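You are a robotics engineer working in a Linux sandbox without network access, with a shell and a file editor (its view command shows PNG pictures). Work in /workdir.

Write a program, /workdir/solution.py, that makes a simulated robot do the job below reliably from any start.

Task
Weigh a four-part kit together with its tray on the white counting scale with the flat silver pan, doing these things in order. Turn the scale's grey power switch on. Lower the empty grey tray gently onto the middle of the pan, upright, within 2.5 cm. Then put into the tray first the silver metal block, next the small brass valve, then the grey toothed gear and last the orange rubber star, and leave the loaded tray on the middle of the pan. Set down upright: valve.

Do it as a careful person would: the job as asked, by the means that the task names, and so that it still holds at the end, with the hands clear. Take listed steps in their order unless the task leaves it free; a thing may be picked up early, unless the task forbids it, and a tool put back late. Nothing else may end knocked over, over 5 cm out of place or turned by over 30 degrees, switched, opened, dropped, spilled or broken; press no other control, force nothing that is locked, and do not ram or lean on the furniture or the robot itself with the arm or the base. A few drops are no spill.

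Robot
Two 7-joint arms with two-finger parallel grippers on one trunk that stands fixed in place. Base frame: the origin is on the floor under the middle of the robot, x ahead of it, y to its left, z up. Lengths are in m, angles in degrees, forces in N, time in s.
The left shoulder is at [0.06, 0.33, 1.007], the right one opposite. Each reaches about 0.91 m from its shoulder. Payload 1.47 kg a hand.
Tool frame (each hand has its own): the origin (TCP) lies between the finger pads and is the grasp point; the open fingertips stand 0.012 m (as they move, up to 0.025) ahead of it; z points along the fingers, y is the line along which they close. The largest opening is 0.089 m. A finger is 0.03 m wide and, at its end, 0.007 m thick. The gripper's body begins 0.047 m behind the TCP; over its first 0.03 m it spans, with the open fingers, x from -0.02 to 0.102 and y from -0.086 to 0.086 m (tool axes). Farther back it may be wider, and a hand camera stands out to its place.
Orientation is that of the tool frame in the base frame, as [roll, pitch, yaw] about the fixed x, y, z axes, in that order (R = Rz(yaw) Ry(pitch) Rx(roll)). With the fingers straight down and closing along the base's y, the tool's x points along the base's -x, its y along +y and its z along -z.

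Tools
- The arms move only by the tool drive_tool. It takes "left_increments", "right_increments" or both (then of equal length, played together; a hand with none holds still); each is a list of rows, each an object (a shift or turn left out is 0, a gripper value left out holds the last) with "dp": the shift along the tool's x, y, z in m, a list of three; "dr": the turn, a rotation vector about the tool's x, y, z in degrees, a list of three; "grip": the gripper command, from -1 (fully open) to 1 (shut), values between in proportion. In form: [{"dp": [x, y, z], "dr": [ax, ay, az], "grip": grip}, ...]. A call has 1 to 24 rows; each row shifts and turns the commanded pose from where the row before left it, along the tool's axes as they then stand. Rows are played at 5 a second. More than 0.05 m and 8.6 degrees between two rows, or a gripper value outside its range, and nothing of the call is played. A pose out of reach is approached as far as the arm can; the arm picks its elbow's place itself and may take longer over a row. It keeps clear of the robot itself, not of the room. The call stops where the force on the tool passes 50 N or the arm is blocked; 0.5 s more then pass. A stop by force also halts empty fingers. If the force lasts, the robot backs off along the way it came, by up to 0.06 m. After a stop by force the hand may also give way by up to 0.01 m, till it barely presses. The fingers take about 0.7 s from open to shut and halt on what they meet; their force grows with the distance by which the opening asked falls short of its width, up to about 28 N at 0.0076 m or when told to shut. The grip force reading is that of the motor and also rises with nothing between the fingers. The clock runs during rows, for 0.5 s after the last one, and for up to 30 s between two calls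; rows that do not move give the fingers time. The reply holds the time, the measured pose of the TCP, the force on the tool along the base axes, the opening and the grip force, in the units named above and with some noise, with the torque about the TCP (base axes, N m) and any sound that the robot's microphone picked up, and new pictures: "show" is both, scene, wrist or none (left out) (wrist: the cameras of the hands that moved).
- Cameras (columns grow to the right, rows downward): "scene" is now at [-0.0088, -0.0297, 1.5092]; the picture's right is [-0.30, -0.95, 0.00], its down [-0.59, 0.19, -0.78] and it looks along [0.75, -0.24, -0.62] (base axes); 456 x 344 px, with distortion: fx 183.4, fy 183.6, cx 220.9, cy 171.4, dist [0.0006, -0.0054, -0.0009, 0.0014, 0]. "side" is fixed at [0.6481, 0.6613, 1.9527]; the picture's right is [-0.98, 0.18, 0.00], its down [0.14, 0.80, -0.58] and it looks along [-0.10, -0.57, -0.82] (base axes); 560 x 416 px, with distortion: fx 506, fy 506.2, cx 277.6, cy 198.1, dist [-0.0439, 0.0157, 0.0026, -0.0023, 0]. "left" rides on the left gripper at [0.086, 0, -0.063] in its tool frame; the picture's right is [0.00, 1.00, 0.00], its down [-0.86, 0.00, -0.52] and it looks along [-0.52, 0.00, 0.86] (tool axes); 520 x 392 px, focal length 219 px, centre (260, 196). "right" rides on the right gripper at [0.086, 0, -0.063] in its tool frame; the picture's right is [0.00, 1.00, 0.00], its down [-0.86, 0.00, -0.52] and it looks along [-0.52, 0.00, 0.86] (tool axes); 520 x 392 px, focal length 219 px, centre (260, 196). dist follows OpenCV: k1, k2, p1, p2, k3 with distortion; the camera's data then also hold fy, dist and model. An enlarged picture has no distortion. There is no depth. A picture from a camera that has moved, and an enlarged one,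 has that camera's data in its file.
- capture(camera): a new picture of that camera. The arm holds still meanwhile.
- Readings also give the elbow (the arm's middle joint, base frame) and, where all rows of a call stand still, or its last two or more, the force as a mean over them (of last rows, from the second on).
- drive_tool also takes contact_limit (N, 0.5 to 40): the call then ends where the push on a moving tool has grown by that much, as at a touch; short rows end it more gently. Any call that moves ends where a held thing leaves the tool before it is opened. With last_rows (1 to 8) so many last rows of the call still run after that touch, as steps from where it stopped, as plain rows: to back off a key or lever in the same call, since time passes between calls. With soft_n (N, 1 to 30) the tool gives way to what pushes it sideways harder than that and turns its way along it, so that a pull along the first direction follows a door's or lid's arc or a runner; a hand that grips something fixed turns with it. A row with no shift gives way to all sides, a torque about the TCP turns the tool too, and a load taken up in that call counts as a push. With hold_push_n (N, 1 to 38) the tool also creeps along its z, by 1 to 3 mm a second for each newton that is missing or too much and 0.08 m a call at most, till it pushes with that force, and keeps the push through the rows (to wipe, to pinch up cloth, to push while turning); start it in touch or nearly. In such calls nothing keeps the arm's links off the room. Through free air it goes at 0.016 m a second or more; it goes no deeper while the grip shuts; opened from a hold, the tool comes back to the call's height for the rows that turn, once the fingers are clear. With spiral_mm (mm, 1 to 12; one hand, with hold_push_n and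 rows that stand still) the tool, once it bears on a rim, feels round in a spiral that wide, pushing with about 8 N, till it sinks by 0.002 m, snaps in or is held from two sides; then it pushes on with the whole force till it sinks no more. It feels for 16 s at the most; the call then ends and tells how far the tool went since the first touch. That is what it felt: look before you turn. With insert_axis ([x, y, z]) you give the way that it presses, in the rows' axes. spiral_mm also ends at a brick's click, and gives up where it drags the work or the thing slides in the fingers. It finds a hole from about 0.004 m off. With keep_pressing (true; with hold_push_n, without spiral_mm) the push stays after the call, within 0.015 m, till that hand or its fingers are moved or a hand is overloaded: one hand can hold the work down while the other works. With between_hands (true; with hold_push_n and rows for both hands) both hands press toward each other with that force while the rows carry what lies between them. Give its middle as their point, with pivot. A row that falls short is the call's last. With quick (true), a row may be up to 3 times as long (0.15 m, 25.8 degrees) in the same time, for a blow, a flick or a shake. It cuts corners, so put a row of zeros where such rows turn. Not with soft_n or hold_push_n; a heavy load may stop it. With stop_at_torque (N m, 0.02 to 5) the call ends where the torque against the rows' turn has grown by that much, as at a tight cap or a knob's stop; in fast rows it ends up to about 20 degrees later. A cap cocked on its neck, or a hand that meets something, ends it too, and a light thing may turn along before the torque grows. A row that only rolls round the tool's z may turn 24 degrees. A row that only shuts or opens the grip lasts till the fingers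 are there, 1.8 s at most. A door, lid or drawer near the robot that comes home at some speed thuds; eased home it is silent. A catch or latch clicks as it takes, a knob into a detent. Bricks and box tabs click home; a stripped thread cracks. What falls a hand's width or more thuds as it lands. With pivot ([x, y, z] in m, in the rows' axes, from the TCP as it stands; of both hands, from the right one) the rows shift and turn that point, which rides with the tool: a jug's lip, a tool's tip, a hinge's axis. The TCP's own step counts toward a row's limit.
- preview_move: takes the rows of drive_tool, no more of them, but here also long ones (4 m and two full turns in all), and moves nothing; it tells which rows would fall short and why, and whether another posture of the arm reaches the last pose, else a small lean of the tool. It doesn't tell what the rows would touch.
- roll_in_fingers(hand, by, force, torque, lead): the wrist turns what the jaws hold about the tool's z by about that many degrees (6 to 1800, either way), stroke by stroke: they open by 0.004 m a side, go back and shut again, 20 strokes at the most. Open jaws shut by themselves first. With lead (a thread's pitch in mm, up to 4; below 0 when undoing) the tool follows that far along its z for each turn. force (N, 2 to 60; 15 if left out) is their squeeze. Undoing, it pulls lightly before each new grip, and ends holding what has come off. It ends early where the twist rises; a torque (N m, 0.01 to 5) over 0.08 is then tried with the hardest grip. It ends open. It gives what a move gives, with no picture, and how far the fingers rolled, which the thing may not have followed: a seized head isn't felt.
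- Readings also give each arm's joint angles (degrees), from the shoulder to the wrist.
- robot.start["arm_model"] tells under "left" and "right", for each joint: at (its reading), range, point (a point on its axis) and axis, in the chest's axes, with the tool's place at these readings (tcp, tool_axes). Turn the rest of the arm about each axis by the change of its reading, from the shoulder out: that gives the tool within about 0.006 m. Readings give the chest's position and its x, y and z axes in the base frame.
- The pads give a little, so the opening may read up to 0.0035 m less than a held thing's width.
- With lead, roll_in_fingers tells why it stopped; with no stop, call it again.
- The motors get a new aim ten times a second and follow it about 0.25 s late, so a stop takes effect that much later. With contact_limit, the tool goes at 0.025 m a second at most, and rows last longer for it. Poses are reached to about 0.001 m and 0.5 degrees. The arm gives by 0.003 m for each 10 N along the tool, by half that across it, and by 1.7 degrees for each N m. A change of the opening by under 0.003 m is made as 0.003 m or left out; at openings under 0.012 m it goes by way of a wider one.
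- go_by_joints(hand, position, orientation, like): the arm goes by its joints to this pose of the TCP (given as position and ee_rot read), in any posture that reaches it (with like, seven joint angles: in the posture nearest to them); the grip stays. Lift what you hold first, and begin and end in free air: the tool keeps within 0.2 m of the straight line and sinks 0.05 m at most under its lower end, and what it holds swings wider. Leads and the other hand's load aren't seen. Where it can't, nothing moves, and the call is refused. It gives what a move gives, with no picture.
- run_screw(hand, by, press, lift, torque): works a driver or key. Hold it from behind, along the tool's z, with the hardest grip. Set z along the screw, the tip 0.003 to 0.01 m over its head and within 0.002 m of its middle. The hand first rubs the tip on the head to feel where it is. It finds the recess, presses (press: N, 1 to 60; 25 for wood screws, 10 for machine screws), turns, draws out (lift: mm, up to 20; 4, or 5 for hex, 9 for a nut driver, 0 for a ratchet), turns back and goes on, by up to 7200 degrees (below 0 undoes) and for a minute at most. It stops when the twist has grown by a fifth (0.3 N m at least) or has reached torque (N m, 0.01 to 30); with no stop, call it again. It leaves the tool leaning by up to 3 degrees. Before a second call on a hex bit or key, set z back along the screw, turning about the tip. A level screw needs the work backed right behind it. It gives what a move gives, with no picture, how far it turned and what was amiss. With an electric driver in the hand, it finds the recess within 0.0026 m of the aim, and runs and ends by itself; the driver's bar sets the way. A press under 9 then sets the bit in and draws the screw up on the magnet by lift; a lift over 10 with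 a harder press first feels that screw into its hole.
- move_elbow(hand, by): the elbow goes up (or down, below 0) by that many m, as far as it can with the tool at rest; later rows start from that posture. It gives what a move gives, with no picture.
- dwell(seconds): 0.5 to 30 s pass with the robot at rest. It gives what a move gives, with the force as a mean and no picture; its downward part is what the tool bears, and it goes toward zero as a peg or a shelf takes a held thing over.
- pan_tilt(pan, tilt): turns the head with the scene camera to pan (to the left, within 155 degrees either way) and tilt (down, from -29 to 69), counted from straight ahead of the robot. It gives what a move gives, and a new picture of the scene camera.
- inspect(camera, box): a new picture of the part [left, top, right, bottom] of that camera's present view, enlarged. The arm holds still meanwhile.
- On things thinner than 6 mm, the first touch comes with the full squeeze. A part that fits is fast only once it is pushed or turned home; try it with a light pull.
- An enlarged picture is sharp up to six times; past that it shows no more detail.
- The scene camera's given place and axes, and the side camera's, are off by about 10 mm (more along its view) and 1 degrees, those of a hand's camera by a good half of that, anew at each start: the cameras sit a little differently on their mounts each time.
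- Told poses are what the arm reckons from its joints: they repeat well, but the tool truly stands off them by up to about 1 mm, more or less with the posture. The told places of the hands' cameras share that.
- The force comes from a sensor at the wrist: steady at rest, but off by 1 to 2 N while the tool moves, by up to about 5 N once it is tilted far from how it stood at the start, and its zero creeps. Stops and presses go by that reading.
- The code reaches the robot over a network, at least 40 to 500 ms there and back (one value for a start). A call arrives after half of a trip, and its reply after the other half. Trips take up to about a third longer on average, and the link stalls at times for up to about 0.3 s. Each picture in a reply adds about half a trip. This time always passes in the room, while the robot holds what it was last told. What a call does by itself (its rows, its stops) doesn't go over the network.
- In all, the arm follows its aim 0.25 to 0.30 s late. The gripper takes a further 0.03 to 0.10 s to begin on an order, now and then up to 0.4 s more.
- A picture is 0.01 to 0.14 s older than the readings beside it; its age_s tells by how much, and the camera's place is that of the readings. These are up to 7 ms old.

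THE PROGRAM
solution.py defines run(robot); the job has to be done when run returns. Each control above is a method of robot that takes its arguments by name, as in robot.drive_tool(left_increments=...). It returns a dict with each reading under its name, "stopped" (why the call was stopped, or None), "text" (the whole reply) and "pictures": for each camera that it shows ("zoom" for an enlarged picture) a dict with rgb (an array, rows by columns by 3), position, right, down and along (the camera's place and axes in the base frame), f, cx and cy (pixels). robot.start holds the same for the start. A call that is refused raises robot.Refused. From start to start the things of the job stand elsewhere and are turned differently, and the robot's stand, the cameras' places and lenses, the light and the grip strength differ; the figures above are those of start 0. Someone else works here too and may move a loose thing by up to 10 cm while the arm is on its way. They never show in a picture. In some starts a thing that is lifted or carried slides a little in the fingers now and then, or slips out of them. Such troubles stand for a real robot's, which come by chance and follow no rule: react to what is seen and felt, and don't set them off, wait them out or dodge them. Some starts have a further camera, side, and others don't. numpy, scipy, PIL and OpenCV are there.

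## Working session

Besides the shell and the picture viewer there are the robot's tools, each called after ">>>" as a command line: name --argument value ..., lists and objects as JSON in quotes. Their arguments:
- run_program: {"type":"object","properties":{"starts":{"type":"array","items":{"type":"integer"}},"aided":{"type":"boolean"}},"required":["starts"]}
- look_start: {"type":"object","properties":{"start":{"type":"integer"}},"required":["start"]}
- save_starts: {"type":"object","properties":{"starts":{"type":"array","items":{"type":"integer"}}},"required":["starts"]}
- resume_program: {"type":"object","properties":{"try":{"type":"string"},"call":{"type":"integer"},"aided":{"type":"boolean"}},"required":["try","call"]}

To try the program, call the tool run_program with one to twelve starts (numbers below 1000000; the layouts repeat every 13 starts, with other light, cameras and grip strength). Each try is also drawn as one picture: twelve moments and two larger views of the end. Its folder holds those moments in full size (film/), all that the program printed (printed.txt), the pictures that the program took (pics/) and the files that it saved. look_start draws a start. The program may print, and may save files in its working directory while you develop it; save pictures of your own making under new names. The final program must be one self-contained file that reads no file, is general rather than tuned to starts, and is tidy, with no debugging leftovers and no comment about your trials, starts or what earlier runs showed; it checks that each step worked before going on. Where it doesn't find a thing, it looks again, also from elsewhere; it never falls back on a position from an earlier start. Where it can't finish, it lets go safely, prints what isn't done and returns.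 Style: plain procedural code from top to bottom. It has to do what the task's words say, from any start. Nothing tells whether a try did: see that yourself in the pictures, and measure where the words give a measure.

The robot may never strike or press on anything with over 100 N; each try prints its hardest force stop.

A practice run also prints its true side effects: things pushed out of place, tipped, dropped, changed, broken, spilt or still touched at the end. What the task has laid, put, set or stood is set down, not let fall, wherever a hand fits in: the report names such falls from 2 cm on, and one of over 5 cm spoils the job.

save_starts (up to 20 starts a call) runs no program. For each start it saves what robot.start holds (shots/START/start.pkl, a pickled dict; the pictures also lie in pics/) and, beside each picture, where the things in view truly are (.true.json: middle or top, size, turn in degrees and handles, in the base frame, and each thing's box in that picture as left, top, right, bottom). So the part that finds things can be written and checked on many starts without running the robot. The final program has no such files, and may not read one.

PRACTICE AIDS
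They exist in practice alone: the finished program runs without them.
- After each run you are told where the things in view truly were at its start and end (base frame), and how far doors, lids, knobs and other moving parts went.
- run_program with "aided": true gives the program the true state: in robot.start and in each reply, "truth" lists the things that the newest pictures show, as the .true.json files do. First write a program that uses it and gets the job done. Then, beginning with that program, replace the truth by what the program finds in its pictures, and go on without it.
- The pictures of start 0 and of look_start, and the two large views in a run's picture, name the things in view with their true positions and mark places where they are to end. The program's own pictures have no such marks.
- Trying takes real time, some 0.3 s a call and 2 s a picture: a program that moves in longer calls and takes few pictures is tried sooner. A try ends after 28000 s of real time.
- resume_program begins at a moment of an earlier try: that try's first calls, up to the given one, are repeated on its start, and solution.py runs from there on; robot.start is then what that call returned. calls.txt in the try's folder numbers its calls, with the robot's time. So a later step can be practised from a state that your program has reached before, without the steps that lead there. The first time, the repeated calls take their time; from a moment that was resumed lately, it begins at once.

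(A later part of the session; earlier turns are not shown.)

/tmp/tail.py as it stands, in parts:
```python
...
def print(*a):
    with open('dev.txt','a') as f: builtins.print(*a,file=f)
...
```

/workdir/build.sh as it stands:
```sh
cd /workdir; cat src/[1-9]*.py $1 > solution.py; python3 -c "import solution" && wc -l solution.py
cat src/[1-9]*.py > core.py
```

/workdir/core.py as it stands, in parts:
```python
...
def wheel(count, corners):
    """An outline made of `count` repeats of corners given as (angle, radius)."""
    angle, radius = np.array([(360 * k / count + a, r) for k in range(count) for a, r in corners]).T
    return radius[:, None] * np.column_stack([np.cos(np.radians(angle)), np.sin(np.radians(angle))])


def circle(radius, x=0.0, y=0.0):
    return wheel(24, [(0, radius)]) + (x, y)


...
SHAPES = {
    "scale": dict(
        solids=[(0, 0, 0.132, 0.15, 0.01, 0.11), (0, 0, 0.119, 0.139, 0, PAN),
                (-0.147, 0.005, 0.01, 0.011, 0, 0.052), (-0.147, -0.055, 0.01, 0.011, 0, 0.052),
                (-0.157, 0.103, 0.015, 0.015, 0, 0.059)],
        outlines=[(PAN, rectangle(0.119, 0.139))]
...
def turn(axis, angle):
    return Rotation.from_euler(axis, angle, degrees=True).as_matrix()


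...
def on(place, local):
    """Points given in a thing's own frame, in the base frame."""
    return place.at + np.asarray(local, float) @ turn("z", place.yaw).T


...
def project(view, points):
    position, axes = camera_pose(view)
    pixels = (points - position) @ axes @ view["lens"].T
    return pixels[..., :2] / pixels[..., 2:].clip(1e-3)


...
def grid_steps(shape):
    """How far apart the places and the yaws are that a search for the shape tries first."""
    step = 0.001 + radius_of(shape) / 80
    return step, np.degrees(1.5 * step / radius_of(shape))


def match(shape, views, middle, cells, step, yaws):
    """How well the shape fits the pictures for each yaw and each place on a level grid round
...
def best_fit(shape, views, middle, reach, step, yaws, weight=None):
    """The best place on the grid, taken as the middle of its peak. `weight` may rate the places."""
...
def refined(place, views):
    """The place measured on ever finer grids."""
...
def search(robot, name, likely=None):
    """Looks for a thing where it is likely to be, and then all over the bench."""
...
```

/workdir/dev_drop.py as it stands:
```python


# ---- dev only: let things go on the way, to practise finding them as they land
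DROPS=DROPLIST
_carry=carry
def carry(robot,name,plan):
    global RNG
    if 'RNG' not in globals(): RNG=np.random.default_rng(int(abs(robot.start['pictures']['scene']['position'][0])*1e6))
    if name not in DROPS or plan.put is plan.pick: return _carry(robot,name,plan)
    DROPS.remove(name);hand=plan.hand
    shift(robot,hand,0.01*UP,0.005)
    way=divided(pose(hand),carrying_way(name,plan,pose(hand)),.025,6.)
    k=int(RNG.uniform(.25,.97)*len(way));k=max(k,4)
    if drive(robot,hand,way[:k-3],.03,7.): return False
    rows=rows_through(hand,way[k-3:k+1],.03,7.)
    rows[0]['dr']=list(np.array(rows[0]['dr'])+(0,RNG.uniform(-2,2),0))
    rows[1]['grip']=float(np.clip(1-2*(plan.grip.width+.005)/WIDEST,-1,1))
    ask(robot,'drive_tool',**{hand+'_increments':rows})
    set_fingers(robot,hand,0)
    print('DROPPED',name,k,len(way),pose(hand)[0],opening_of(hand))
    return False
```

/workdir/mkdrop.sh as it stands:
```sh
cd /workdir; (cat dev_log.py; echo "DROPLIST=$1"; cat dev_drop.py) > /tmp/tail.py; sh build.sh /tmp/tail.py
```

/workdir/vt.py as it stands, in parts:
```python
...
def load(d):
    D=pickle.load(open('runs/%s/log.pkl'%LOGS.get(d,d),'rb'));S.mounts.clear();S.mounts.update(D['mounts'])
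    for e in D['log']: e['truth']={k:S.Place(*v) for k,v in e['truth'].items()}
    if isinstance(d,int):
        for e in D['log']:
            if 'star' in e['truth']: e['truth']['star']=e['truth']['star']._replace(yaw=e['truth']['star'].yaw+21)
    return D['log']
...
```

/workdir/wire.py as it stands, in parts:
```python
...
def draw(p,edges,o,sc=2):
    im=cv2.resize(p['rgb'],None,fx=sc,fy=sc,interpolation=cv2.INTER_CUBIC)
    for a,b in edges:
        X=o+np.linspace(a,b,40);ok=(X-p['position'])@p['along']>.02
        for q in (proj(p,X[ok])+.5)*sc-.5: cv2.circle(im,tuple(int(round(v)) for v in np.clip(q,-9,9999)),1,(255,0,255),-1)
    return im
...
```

```bash
cd /workdir; for s in 26 31 37 33; do echo "=== $s"; awk '/DROPPED/{f=1} f' runs/020_start$s/dev.txt | grep -v -E "near|see [0-9.]+ tray|mounts" | cut -c1-150; done; cat show.py vt.py
```

```text
=== 26
DROPPED block 9 25 [0.7166 0.2141 1.0217] 0.0
the block slipped out
   see 282.9 valve 3 1.83  -0,1,0/-0 0s
   see 282.9 gear 3 2.52  -0,0,0/3 0s
   see 282.9 block 3 1.69  0,0,0/-0 6s
282.9 block left cost 20.0 open 0.082 lean 40 twist 65 20 [ 0.028 -0.029  0.13 ] 8.8s
   see 301.1 block 1 1.81  0,0,0/-0 0s
   grip True 0.0699 24.1 put z 0.9627
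   stop 324.7 l  the force on the tool changed  [0.7055, -0.1291, 0.9681] [0.3, -0.6, -2.4] 0.0699
   stop 326.4 l  the force on the tool changed  [0.7052, -0.1292, 0.9681] [0.4, -0.4, -1.1] 0.0699
   see 357.1 block 3 2.01  0,-1,0/-0 1s
366.2 valve left cost 6.9 open 0.056 lean 32 twist -2 15 [0.04  0.047 0.13 ] 14.3s
   see 375.8 valve 1 1.94  -0,2,0/-0 0s
   grip True 0.032 23.9 put z 0.9748
   stop 389.2 l None ['heard: thud'] [0.7336, 0.08, 1.0301] [0.4, 0.0, -0.4] 0.0372
DROPPED valve 10 20 [0.7335 0.0798 1.0299] 0.0
the valve slipped out
   see 410.6 valve 3 0.77 0.80 0.45 0.75 0.50 0.68 0.46 0.69 0.31 0.60 NOT FOUND 30s
   see 462.5 gear 3 2.48  0,0,0/3 0s
   see 462.5 star 3 2.56  -0,0,0/-0 0s
   see 462.5 valve 3 0.55 0.70 0.51 0.72 0.61 0.73 0.58 0.77 0.48 0.59 NOT FOUND 24s
   see 510.2 block 3 1.99  0,-1,0/-1 1s
   see 510.2 valve 3 0.62 0.79 0.71 0.79 0.59 0.74 0.65 0.77 NOT FOUND 19s
   see 553.8 valve 3 0.77 0.78 0.55 0.76 0.56 0.76 0.52 0.72 NOT FOUND 26s
   see 602.7 valve 3 0.49 0.91 0.49 0.71 0.50 0.74 0.40 0.61 NOT FOUND 26s
   see 657.0 valve 3 0.61 0.78 0.51 0.67 NOT FOUND 13s
   see 685.4 valve 3 0.80 0.79 0.50 0.71 0.54 0.66 0.52 0.63 0.47 0.55 NOT FOUND 28s
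Stopped: the valve was not found. Not done: valve, gear, star.
=== 31
DROPPED block 13 21 [0.6195 0.0336 1.0284] 0.0
the block slipped out
   see 292.4 block 3 0.50 0.56 0.59 0.60 0.60 0.69 0.60 0.58 0.80 0.98 1.27 block on its side 1,-0,0/0 TILT 90 39s
328.7 block right cost 4.8 open 0.069 lean 16 twist 74 -20 [ 0.028 -0.037  0.13 ] 43.6s
   see 339.8 block 1 0.74 0.92 1.29 block on its side -0,1,0/0 TILT 90 1s
   grip True 0.0447 27.7 put z 0.9705
   stop 367.8 r  the force on the tool changed  [0.7056, -0.0871, 0.9708] [-0.4, -0.1, -2.0] 0.0447
   see 391.1 block 3 0.84 0.90 1.27 block on its side -2,0,0/-0 TILT 90 2s
401.9 valve left cost 4.7 open 0.056 lean 24 twist -30 12 [0.037 0.046 0.13 ] 15.3s
   see 410.4 valve 1 0.75 0.79 0.34 0.72 0.25 0.77 NOT FOUND 2s
   see 444.6 star 3 2.29  -1,0,0/-0 0s
   see 444.6 valve 3 0.63 0.91 0.47 0.80 0.47 0.73 0.43 0.76 0.36 0.63 NOT FOUND 32s
   see 499.1 star 3 2.34  -1,1,0/-0 0s
   see 499.1 valve 3 0.58 0.79 0.51 0.75 0.49 0.73 0.52 0.78 NOT FOUND 22s
   see 548.5 block 3 0.80 0.93 1.51 block on its side -2,0,0/-0 TILT 90 2s
   see 548.5 valve 3 0.57 0.80 0.52 0.79 0.56 0.77 0.61 0.79 NOT FOUND 21s
   see 598.0 valve 3 0.72 0.80 0.52 0.80 0.50 0.79 0.38 0.76 NOT FOUND 26s
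   see 649.4 valve 3 0.51 0.82 0.50 0.72 0.51 0.71 0.36 0.66 NOT FOUND 26s
   see 707.4 valve 3 0.59 0.79 0.47 0.65 NOT FOUND 12s
   see 736.9 valve 3 0.80 0.80 0.46 0.65 0.50 0.68 0.49 0.74 NOT FOUND 25s
Stopped: the valve was not found. Not done: valve, gear, star.
=== 37
DROPPED block 11 29 [ 0.6397 -0.237   1.022 ] 0.0
the block slipped out
   see 331.9 star 3 2.16  -1,-0,0/0 0s
   see 331.9 block 3 1.52  -1,0,0/1 6s
331.9 block right cost 4.3 open 0.074 lean 0 twist 44 -12 [ 0.028 -0.039  0.13 ] 8.9s
   see 348.9 block 1 1.73  -1,-0,0/0 0s
   grip True 0.05 28.6 put z 0.9616
   stop 372.4 r  the force on the tool changed  [0.4713, -0.5991, 0.9613] [0.6, 0.0, -1.8] 0.05
   see 399.5 block 3 1.83  -1,1,0/0 1s
399.5 valve right cost 3.1 open 0.056 lean -8 twist 71 -21 [0.043 0.049 0.13 ] 4.8s
   see 413.8 valve 1 1.58  -0,-1,0/-0 0s
   grip True 0.0312 27.7 put z 0.9724
   stop 428.6 r None ['heard: thud'] [0.5334, -0.4775, 1.0393] [-0.1, -0.3, 0.8] 0.0368
DROPPED valve 20 28 [ 0.5335 -0.4775  1.0393] 0.0
the valve slipped out
   see 457.5 valve 3 0.68 0.80 0.72 0.78 0.69 0.77 0.66 0.79 1.24  1,1,0/-0 23s
457.5 valve right cost 5.4 open 0.044 lean 16 twist 9 -21 [0.043 0.048 0.13 ] 26.3s
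   see 488.8 valve 1 2.00  -0,0,0/-0 0s
   grip True 0.0321 28.0 put z 0.9737
   stop 510.8 r  the force on the tool changed  [0.5428, -0.5466, 0.9737] [0.1, -0.8, 0.6] 0.0321
   see 538.0 block 3 1.80  -1,1,0/0 1s
   see 538.0 valve 3 1.51  1,1,0/-0 0s
538.0 gear right cost 6.3 open 0.083 lean 32 twist -25 -37 [-0.029  0.033  0.13 ] 5.7s
   see 549.9 gear 1 2.20  -1,-0,0/3 0s
   grip True 0.0588 27.5 put z 0.9583
   stop 567.0 r None ['heard: thud'] [0.5438, -0.4051, 1.0314] [-0.1, -0.9, -0.3] 0.064
DROPPED gear 26 33 [ 0.544  -0.4051  1.031 ] 0.0
the gear slipped out
   see 597.1 star 3 1.39  -0,0,0/-1 0s
   see 597.1 gear 3 0.51 0.52 0.55 0.52 0.74 NOT FOUND 4s
   see 627.0 star 3 1.36  -0,-0,0/-0 0s
   see 627.0 gear 3 0.46 0.40 0.51 0.47 0.42 NOT FOUND 4s
   see 653.7 block 3 1.81  -1,1,0/-0 1s
   see 653.7 valve 3 1.55  1,0,0/-0 0s
   see 653.7 gear 3 0.49 0.47 0.50 0.64 NOT FOUND 3s
   see 686.1 gear 3 0.53 0.46 0.52 0.38 NOT FOUND 3s
   see 712.3 gear 3 0.52 0.43 0.46 0.42 NOT FOUND 3s
   see 739.9 gear 3 0.45 0.43 NOT FOUND 1s
   see 764.2 gear 3 0.49 0.43 0.35 0.37 NOT FOUND 3s
Stopped: the gear was not found. Not done: gear, star.
=== 33
# show.py run clock clock ... -> /tmp/a.png (views with world outlines)
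from vt import *
import cv2
L=load(sys.argv[1]);ims=[]
for c in sys.argv[2:]:
    e=min(L,key=lambda e:abs(e['clock']-float(c)));im=e['view']['rgb'].copy()
    cv2.putText(im,'%s %s'%(e['clock'],e['view']['camera']),(5,20),0,.6,(255,255,0),1);ims.append(cv2.resize(im,(650,490),interpolation=cv2.INTER_CUBIC))
while len(ims)%3: ims.append(ims[0]*0)
cv2.imwrite('/tmp/a.png',np.vstack([np.hstack(ims[i:i+3]) for i in range(0,len(ims),3)])[...,::-1])
# offline vision tests on logs
import pickle,sys,time,numpy as np,glob
import core as S
LOGS={0:'008_start0',1:'009_start1',2:'009_start2',3:'009_start3',5:'009_start5',**{k:'013_start%d'%k for k in(4,6,7,8,9,10,11,12)}}
def load(d):
    D=pickle.load(open('runs/%s/log.pkl'%LOGS.get(d,d),'rb'));S.mounts.clear();S.mounts.update(D['mounts'])
    for e in D['log']: e['truth']={k:S.Place(*v) for k,v in e['truth'].items()}
    if isinstance(d,int):
        for e in D['log']:
            if 'star' in e['truth']: e['truth']['star']=e['truth']['star']._replace(yaw=e['truth']['star'].yaw+21)
    return D['log']
def survey_views(L):
    out=[e for e in L if e['clock']>0]
    n=next((i for i in range(1,len(out)) if i>=10 or(i>=7 and out[i]['clock']-out[i-1]['clock']>14 and out[i-1]['view']['camera']=='left')),len(out))
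    return out[:n],out[n:]
def err(p,t):
    rep=S.SHAPES[p.shape]['repeat'] or 360
    return '%5.1f %5.1f %4.0f'%(*(1000*(p.at-t.at))[:2],(p.yaw-t.yaw+rep/2)%rep-rep/2 if rep<360 else 0)
```

```bash
cd /workdir; cat runs/020_start33/dev.txt | grep -v -E "see [0-9.]+ tray|mounts" | cut -c1-150; python - <<'E'
from vt import *
for r in ('020_start26','020_start31','020_start37','020_start33'):
    L=load(r);n='gear' if '37' in r else 'valve'
    print(r,[(e['clock'],e['tilt'].get(n)) for e in L if e['tilt'].get(n,0)>3][:8], L[-1]['truth'][n])
E
```

```text
   near 86.9 scale 1.26 7mm
   near 86.9 tester 1.49 7mm
   see 86.9 silencer 10 1.72  [0.132 0.261 0.   ] 0 43s
   see 86.9 block 10 1.34  -0,-2,0/-0 40s
   see 86.9 valve 10 1.56  -0,-0,0/-0 1s
   see 86.9 gear 10 2.20  0,-1,0/3 4s
   see 86.9 star 10 1.78  1,-1,0/0 5s
survey ['scale -2,-1,0/0', 'tester 1,-1,0/-0']
   short r 18 (row 13: joint 4, 7 at its end (1 is at the should
   short l 18 (row 6: the arm would meet the other arm; short by
   short r 18 (row 14: joint 4, 7 at its end (1 is at the should
   short l 18 (row 6: the arm would meet the other arm; short by
   short r 18 (row 14: joint 4, 7 at its end (1 is at the should
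   short l 18 (row 6: the arm would meet the other arm; short by
   short l 18 (row 13: the arm would meet the other arm; short b
   short r 18 (row 14: the arm would meet the robot's body; shor
125.4 valve left cost 14.0 open 0.044 lean 24 twist 49 11 [-0.1   0.31  0.  ] 1.3s
   see 137.3 valve 1 1.55  0,-1,0/-0 0s
   near 142.8 valve 0.35 2mm
   grip False 0.0444 0.0 put z 0.8445
the valve is no longer where it was
   ARM 163.0 go_by_joints l [-50 -31   0 109   0  47   0] [0.3549, 0.6798, 1.3522]
   see 188.9 valve 3 1.36  -1,2,0/-0 0s
   short r 18 (row 13: joint 4, 7 at its end (1 is at the should
   short l 18 (row 5: the arm would meet the other arm; short by
   short r 18 (row 13: the arm would meet the robot's body; shor
   short l 18 (row 6: the arm would meet the other arm; short by
   short r 18 (row 14: joint 4, 7 at its end (1 is at the should
   short l 18 (row 13: the arm would meet the other arm; short b
195.5 valve left cost 16.1 open 0.044 lean 24 twist 49 11 [-0.1   0.31  0.  ] 1.5s
   see 207.0 valve 1 1.69  0,-0,0/-0 0s
   near 212.5 valve 0.37 3mm
   grip True 0.0312 27.6 put z 0.8445
   stop 217.1 l  the held thing left the tool;  [0.2983, -0.206, 0.9514] [-0.5, 0.0, -0.6] 0.0
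the valve slipped out
   ARM 238.5 go_by_joints l [-51 -31   0 109   1  47   0] [0.3546, 0.68, 1.3521]
   see 264.7 valve 3 0.69 0.76 0.60 0.78 0.49 0.70 NOT FOUND 18s
   see 311.9 gear 3 2.28  0,-1,0/3 0s
   see 311.9 star 3 2.23  1,-1,0/0 0s
   see 311.9 valve 3 0.63 0.80 0.49 0.79 0.59 0.80 0.53 0.76 NOT FOUND 22s
   see 365.3 valve 3 0.56 0.73 0.80 0.80 0.79 0.80 NOT FOUND 18s
   see 404.8 valve 3 0.60 0.76 0.70 0.74 0.50 0.67 NOT FOUND 18s
   see 443.1 valve 3 0.52 0.95 0.52 0.80 0.64 0.70 NOT FOUND 21s
   see 486.4 valve 3 0.51 0.71 0.55 0.72 0.45 0.67 NOT FOUND 14s
   see 523.1 valve 3 0.80 0.79 0.59 0.79 0.52 0.71 0.50 0.74 NOT FOUND 19s
Stopped: the valve was not found. Not done: switch, tray, block, valve, gear, star.
020_start26 [(401.2, 91), (404.9, 91), (409.4, 91), (444.9, 91), (450.9, 91), (461.3, 91), (500.8, 91), (504.5, 91)] Place(shape='valve', at=array([0.809, 0.094, 0.791]), yaw=21.0)
020_start31 [(280.7, 91), (285.3, 91), (290.6, 91), (339.8, 91), (347.5, 91), (360.5, 91), (379.3, 91), (383.9, 91)] Place(shape='valve', at=array([0.63 , 0.189, 0.791]), yaw=-28.0)
020_start37 [(579.7, 160), (585.8, 160), (596.0, 160), (609.1, 160), (615.1, 160), (625.3, 160), (636.3, 160), (642.4, 160)] Place(shape='gear', at=array([ 0.627, -0.321,  0.798]), yaw=120.0)
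020_start33 [(244.3, 48), (252.0, 48), (262.9, 48), (294.5, 48), (300.6, 48), (310.9, 48), (348.5, 48), (354.2, 48)] Place(shape='valve', at=array([ 0.313, -0.184,  0.796]), yaw=41.0)
```

```bash
cd /workdir; cat > crop.py <<'E'
# crop.py out name run:clock ... -> enlarged crops round the true place
from vt import *
import cv2
def crops(name,items,out,half=45,cols=6,draw=None):
    ims=[]
    for r,cs in items:
        L=load(r)
        for c in cs:
            e=min(L,key=lambda e:abs(e['clock']-c));v=e['view'];p=e['truth'][name]
            x,y=S.project(v,p.at+(0,0,.02));k=160/half
            im=cv2.warpAffine(v['rgb'],np.array([[k,0,160-k*x],[0,k,160-k*y]]),(320,320),flags=cv2.INTER_CUBIC)
            if draw: draw(im,v,e,lambda P:(S.project(v,P)-(x,y))*k+160)
            cv2.putText(im,'%s %s'%(r[-2:],e['clock']),(5,15),0,.5,(255,255,0),1);ims.append(im)
    while len(ims)%cols: ims.append(ims[0]*0)
    cv2.imwrite(out,np.vstack([np.hstack(ims[i:i+cols]) for i in range(0,len(ims),cols)])[...,::-1])
E
python - <<'E'
from crop import *
crops('valve',[('020_start26',[401.2,404.9,409.4,444.9,450.9,461.3]),('020_start31',[410.4,435,440,444]),('020_start33',[244.3,252,262.9,294.5,300.6])],'/tmp/a.png',cols=5)
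crops('gear',[('020_start37',[579.7,585.8,596,609.1,615.1,625.3])],'/tmp/b.png',cols=6)
E
```

```text
(no output)
```

View /tmp/a.png

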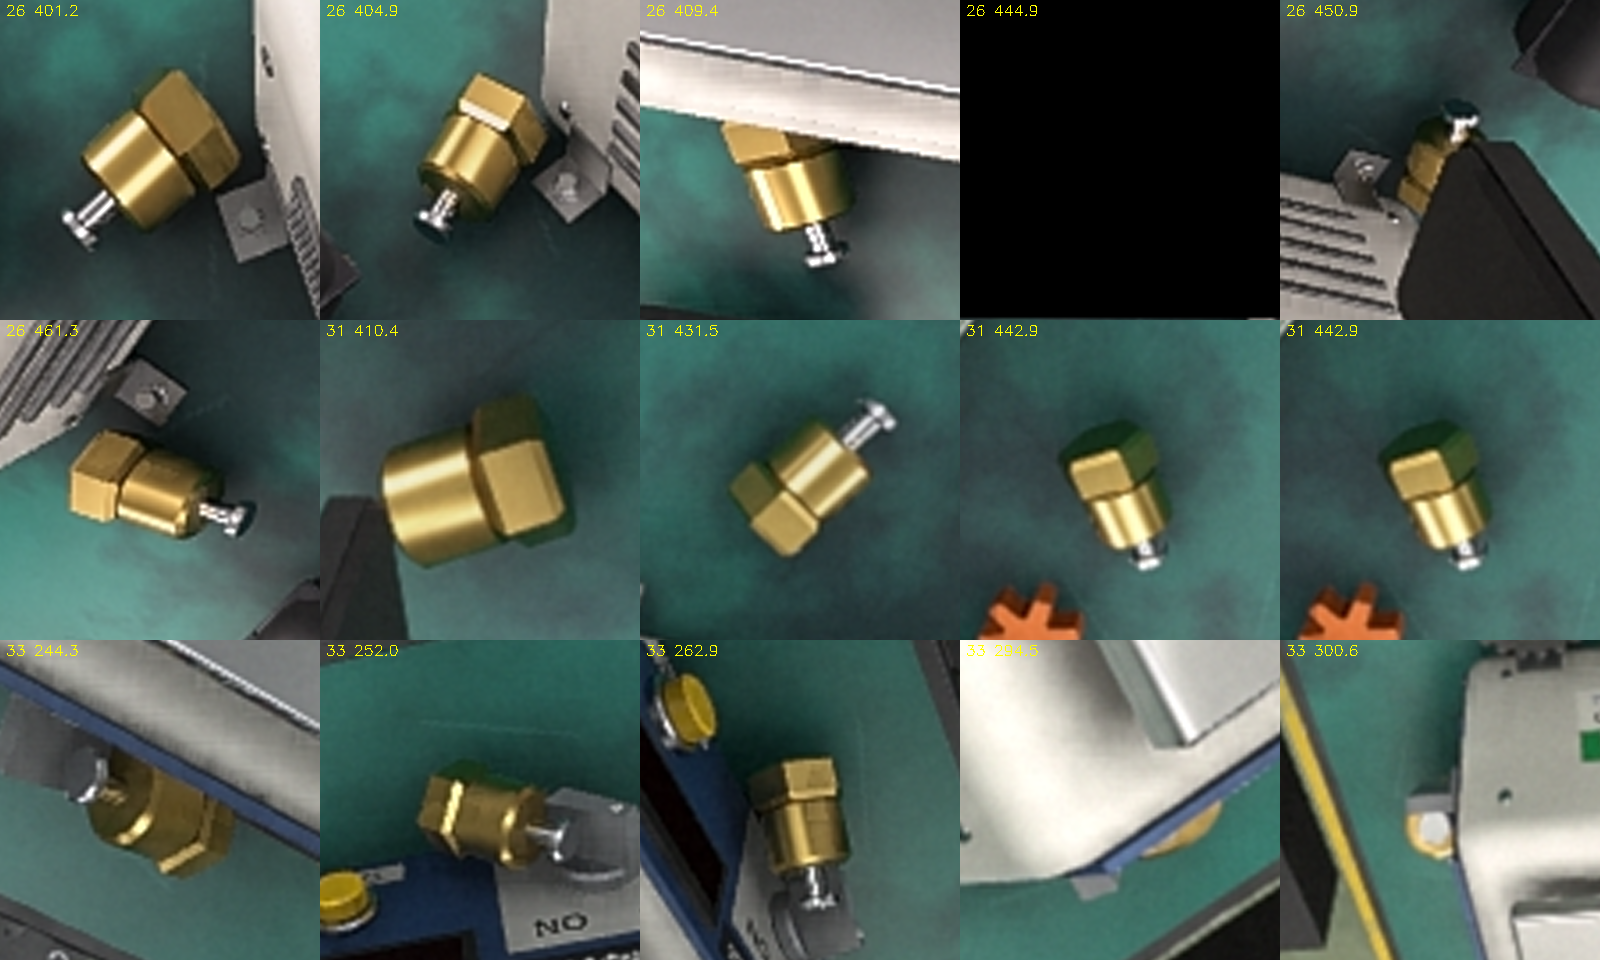

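View /tmp/b.png

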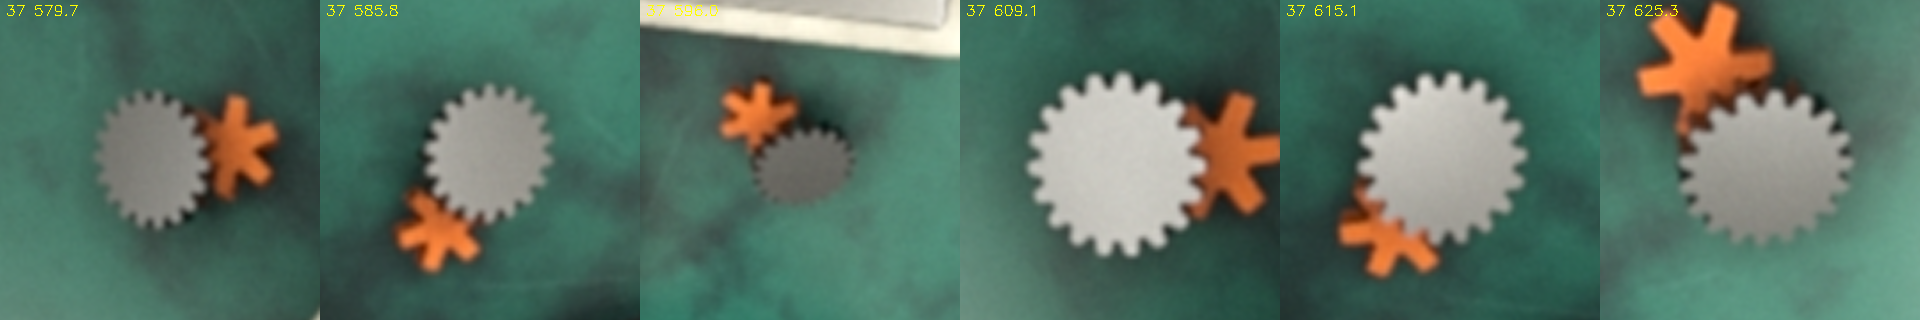

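```bash
cd /workdir
python - <<'E'
import glob,re,pickle,numpy as np
for d in sorted(glob.glob('runs/01[3-9]*')+glob.glob('runs/02*')):
    try:T=open(d+'/dev.txt').read().split('\n')
    except: continue
    for i,l in enumerate(T):
        if 'left the tool' in l:
            t=float(l.split()[1]);nm=[x for x in T[:i] if re.match(r'[\d.]+ \w+ (left|right)',x)]
            D=pickle.load(open(d+'/log.pkl','rb'))['log'];n=nm[-1].split()[1] if nm else '?'
            b=[e for e in D if e['clock']<t][-1];a=[e for e in D if e['clock']>t+3][:3][-1]
            try: print(d[5:],n,re.search(r'lean \S+',nm[-1]).group(0),'t',t,re.findall(r'\[([-\d., ]*)\]',l)[0],'from',b['truth'][n][1].round(3),'to',a['truth'][n][1].round(3),'tilt',a.get('tilt',{}).get(n))
            except Exception as e: print(d,n,e)
E
```

```text
014_start3 block lean 0 t 283.2 0.6297, -0.2022, 0.9535 from [ 0.63 -0.2   0.8 ] to [ 0.632 -0.201  0.8  ] tilt 0
014_start3 block lean 0 t 328.5 0.6024, -0.2773, 1.0224 from [ 0.632 -0.201  0.8  ] to [ 0.618 -0.241  0.8  ] tilt 0
015_start1 block lean 40 t 270.0 0.7277, 0.1333, 1.0286 from [0.719 0.272 0.8  ] to [0.73  0.172 0.8  ] tilt 0
015_start11 gear lean 32 t 410.2 0.7831, -0.0184, 0.9682 from [ 0.784 -0.019  0.8  ] to [ 0.785 -0.017  0.8  ] tilt 0
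015_start5 block lean 24 t 205.0 0.5233, 0.149, 0.927 from [0.524 0.148 0.8  ] to [0.523 0.151 0.8  ] tilt 0
015_start5 star lean 24 t 470.9 0.7151, 0.2091, 0.9134 from [0.719 0.21  0.8  ] to [0.719 0.209 0.8  ] tilt 0
017_start1 block lean 40 t 332.1 0.7505, 0.2158, 0.9405 from [0.753 0.212 0.8  ] to [0.758 0.209 0.8  ] tilt 0
017_start1 gear lean 24 t 556.2 0.5993, 0.3746, 0.9647 from [0.601 0.375 0.8  ] to [0.571 0.417 0.8  ] tilt 0
017_start3 gear lean 0 t 385.0 0.6454, -0.1731, 1.0217 from [ 0.704 -0.099  0.8  ] to [ 0.665 -0.138  0.8  ] tilt 0
019_start34 gear lean 8 t 451.5 0.6402, 0.2359, 1.0217 from [0.656 0.329 0.8  ] to [0.649 0.271 0.8  ] tilt 0
019_start35 star lean 24 t 447.9 0.6621, 0.2817, 0.9597 from [0.665 0.285 0.8  ] to [0.671 0.26  0.8  ] tilt 0
020_start33 valve lean 24 t 217.1 0.2983, -0.206, 0.9514 from [ 0.31 -0.21  0.8 ] to [ 0.313 -0.184  0.796] tilt 48
```

```bash
cd /workdir; cat > t10.py <<'E'
from crop import *
from core import *
def tipped_outlines(lines,spin,tilt,rest):
    tip=turn('y',tilt)@turn('z',spin)
    pieces=np.array([(a+(b-a)*k/n,a+(b-a)*(k+1)/n) for line in lines for a,b in zip(line,line[1:]) for n in [int(np.linalg.norm(b-a)/.004)+1] for k in range(n)])@tip.T
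    body=rest@tip.T;shift=-np.r_[(body.min(0)+body.max(0))[:2]/2,body[:,2].min()]
    pieces=pieces+shift;h=pieces[...,2].mean(1);band=((h-h.min())/.006).astype(int)
    return [(h[band==b].mean(),*pieces[band==b][...,:2]) for b in np.unique(band)],tip,shift
def at_h(line,z): return np.c_[line,np.full(len(line),z)]
hexa=wheel(6,[(30,.019)])
up=np.array([(0,.019),(-.0165,.0095),(-.0165,-.0095),(0,-.019)])
arc=circle(1)[6:19:2]
WIRE=[at_h(up,0),at_h(up,.014)]+[np.array([(*p,0),(*p,.014)]) for p in up]+[at_h(arc*.0152,.0175),at_h(arc*.0147,.04),at_h(arc*.0076,.0555)]+[np.array([(0,s*r,a),(0,s*r,b)]) for s in(1,-1) for r,a,b in((.0158,.018,.038),(.003,.042,.053))]
REST=np.vstack([at_h(hexa,0),at_h(circle(.016),.04)])
if __name__=='__main__':
  for r,cs,tilts in(('020_start26',[401.2,404.9,409.4],[90]),('020_start31',[431.5,435,442.9],[90]),('020_start33',[244.3,252,262.9],[30,45,60,75])):
    L=load(r);E=[e for e in L if cs[0]-.5<e['clock']<cs[-1]+.5];V=[e['view'] for e in E];t=E[-1]['truth']['valve']
    best=None
    for tilt in tilts:
        o,tip,sh=tipped_outlines(WIRE,0,tilt,REST);S.SHAPES['x%d'%tilt]=dict(outlines=o,least=1,repeat=360)
        step,swing=grid_steps('x%d'%tilt);t0=time.time()
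        s=best_fit('x%d'%tilt,V,np.r_[t.at[:2],.8],.06,step,np.arange(0,360,swing));print(r,len(V),tilt,len(o),round(s.score,3),((s.place.at-t.at)*1000).round(),s.place.yaw,t.yaw,time.time()-t0)
        if best is None or s.score>best.score: best=s
    p=refined(best.place,V)
    def draw(im,v,e,f):
        for h,*ls in S.SHAPES[p.shape]['outlines']:
            for l in ls: cv2.polylines(im,[f(on(p,at_h(l,h))).round().astype(np.int32)],0,(255,0,255),1)
    crops('valve',[(r,[e['clock'] for e in E])],'/tmp/c%s.png'%r[-2:],half=35,cols=3,draw=draw)
  cv2.imwrite('/tmp/a.png',np.vstack([cv2.imread('/tmp/c%d.png'%k) for k in(26,31,33)]))
E
python t10.py
```

```text
020_start26 3 90 3 0.32 [0. 0. 9.] 110.40348338203715 21.0 1.7574999332427979
020_start31 2 90 3 0.309 [-2.  0.  9.] 60.803537176075345 -28.0 1.187086820602417
020_start33 3 30 9 0.197 [  0. -10.   4.] 113.1758636594447 41.0 3.9448139667510986
020_start33 3 45 8 0.19 [2. 1. 4.] 87.02504862528342 41.0 3.6865525245666504
020_start33 3 60 6 0.191 [-4. -0.  4.] 68.03590680471892 41.0 3.1302263736724854
020_start33 3 75 4 0.153 [ 43. -18.   4.] 1.0493754561833322 41.0 2.316640853881836
```

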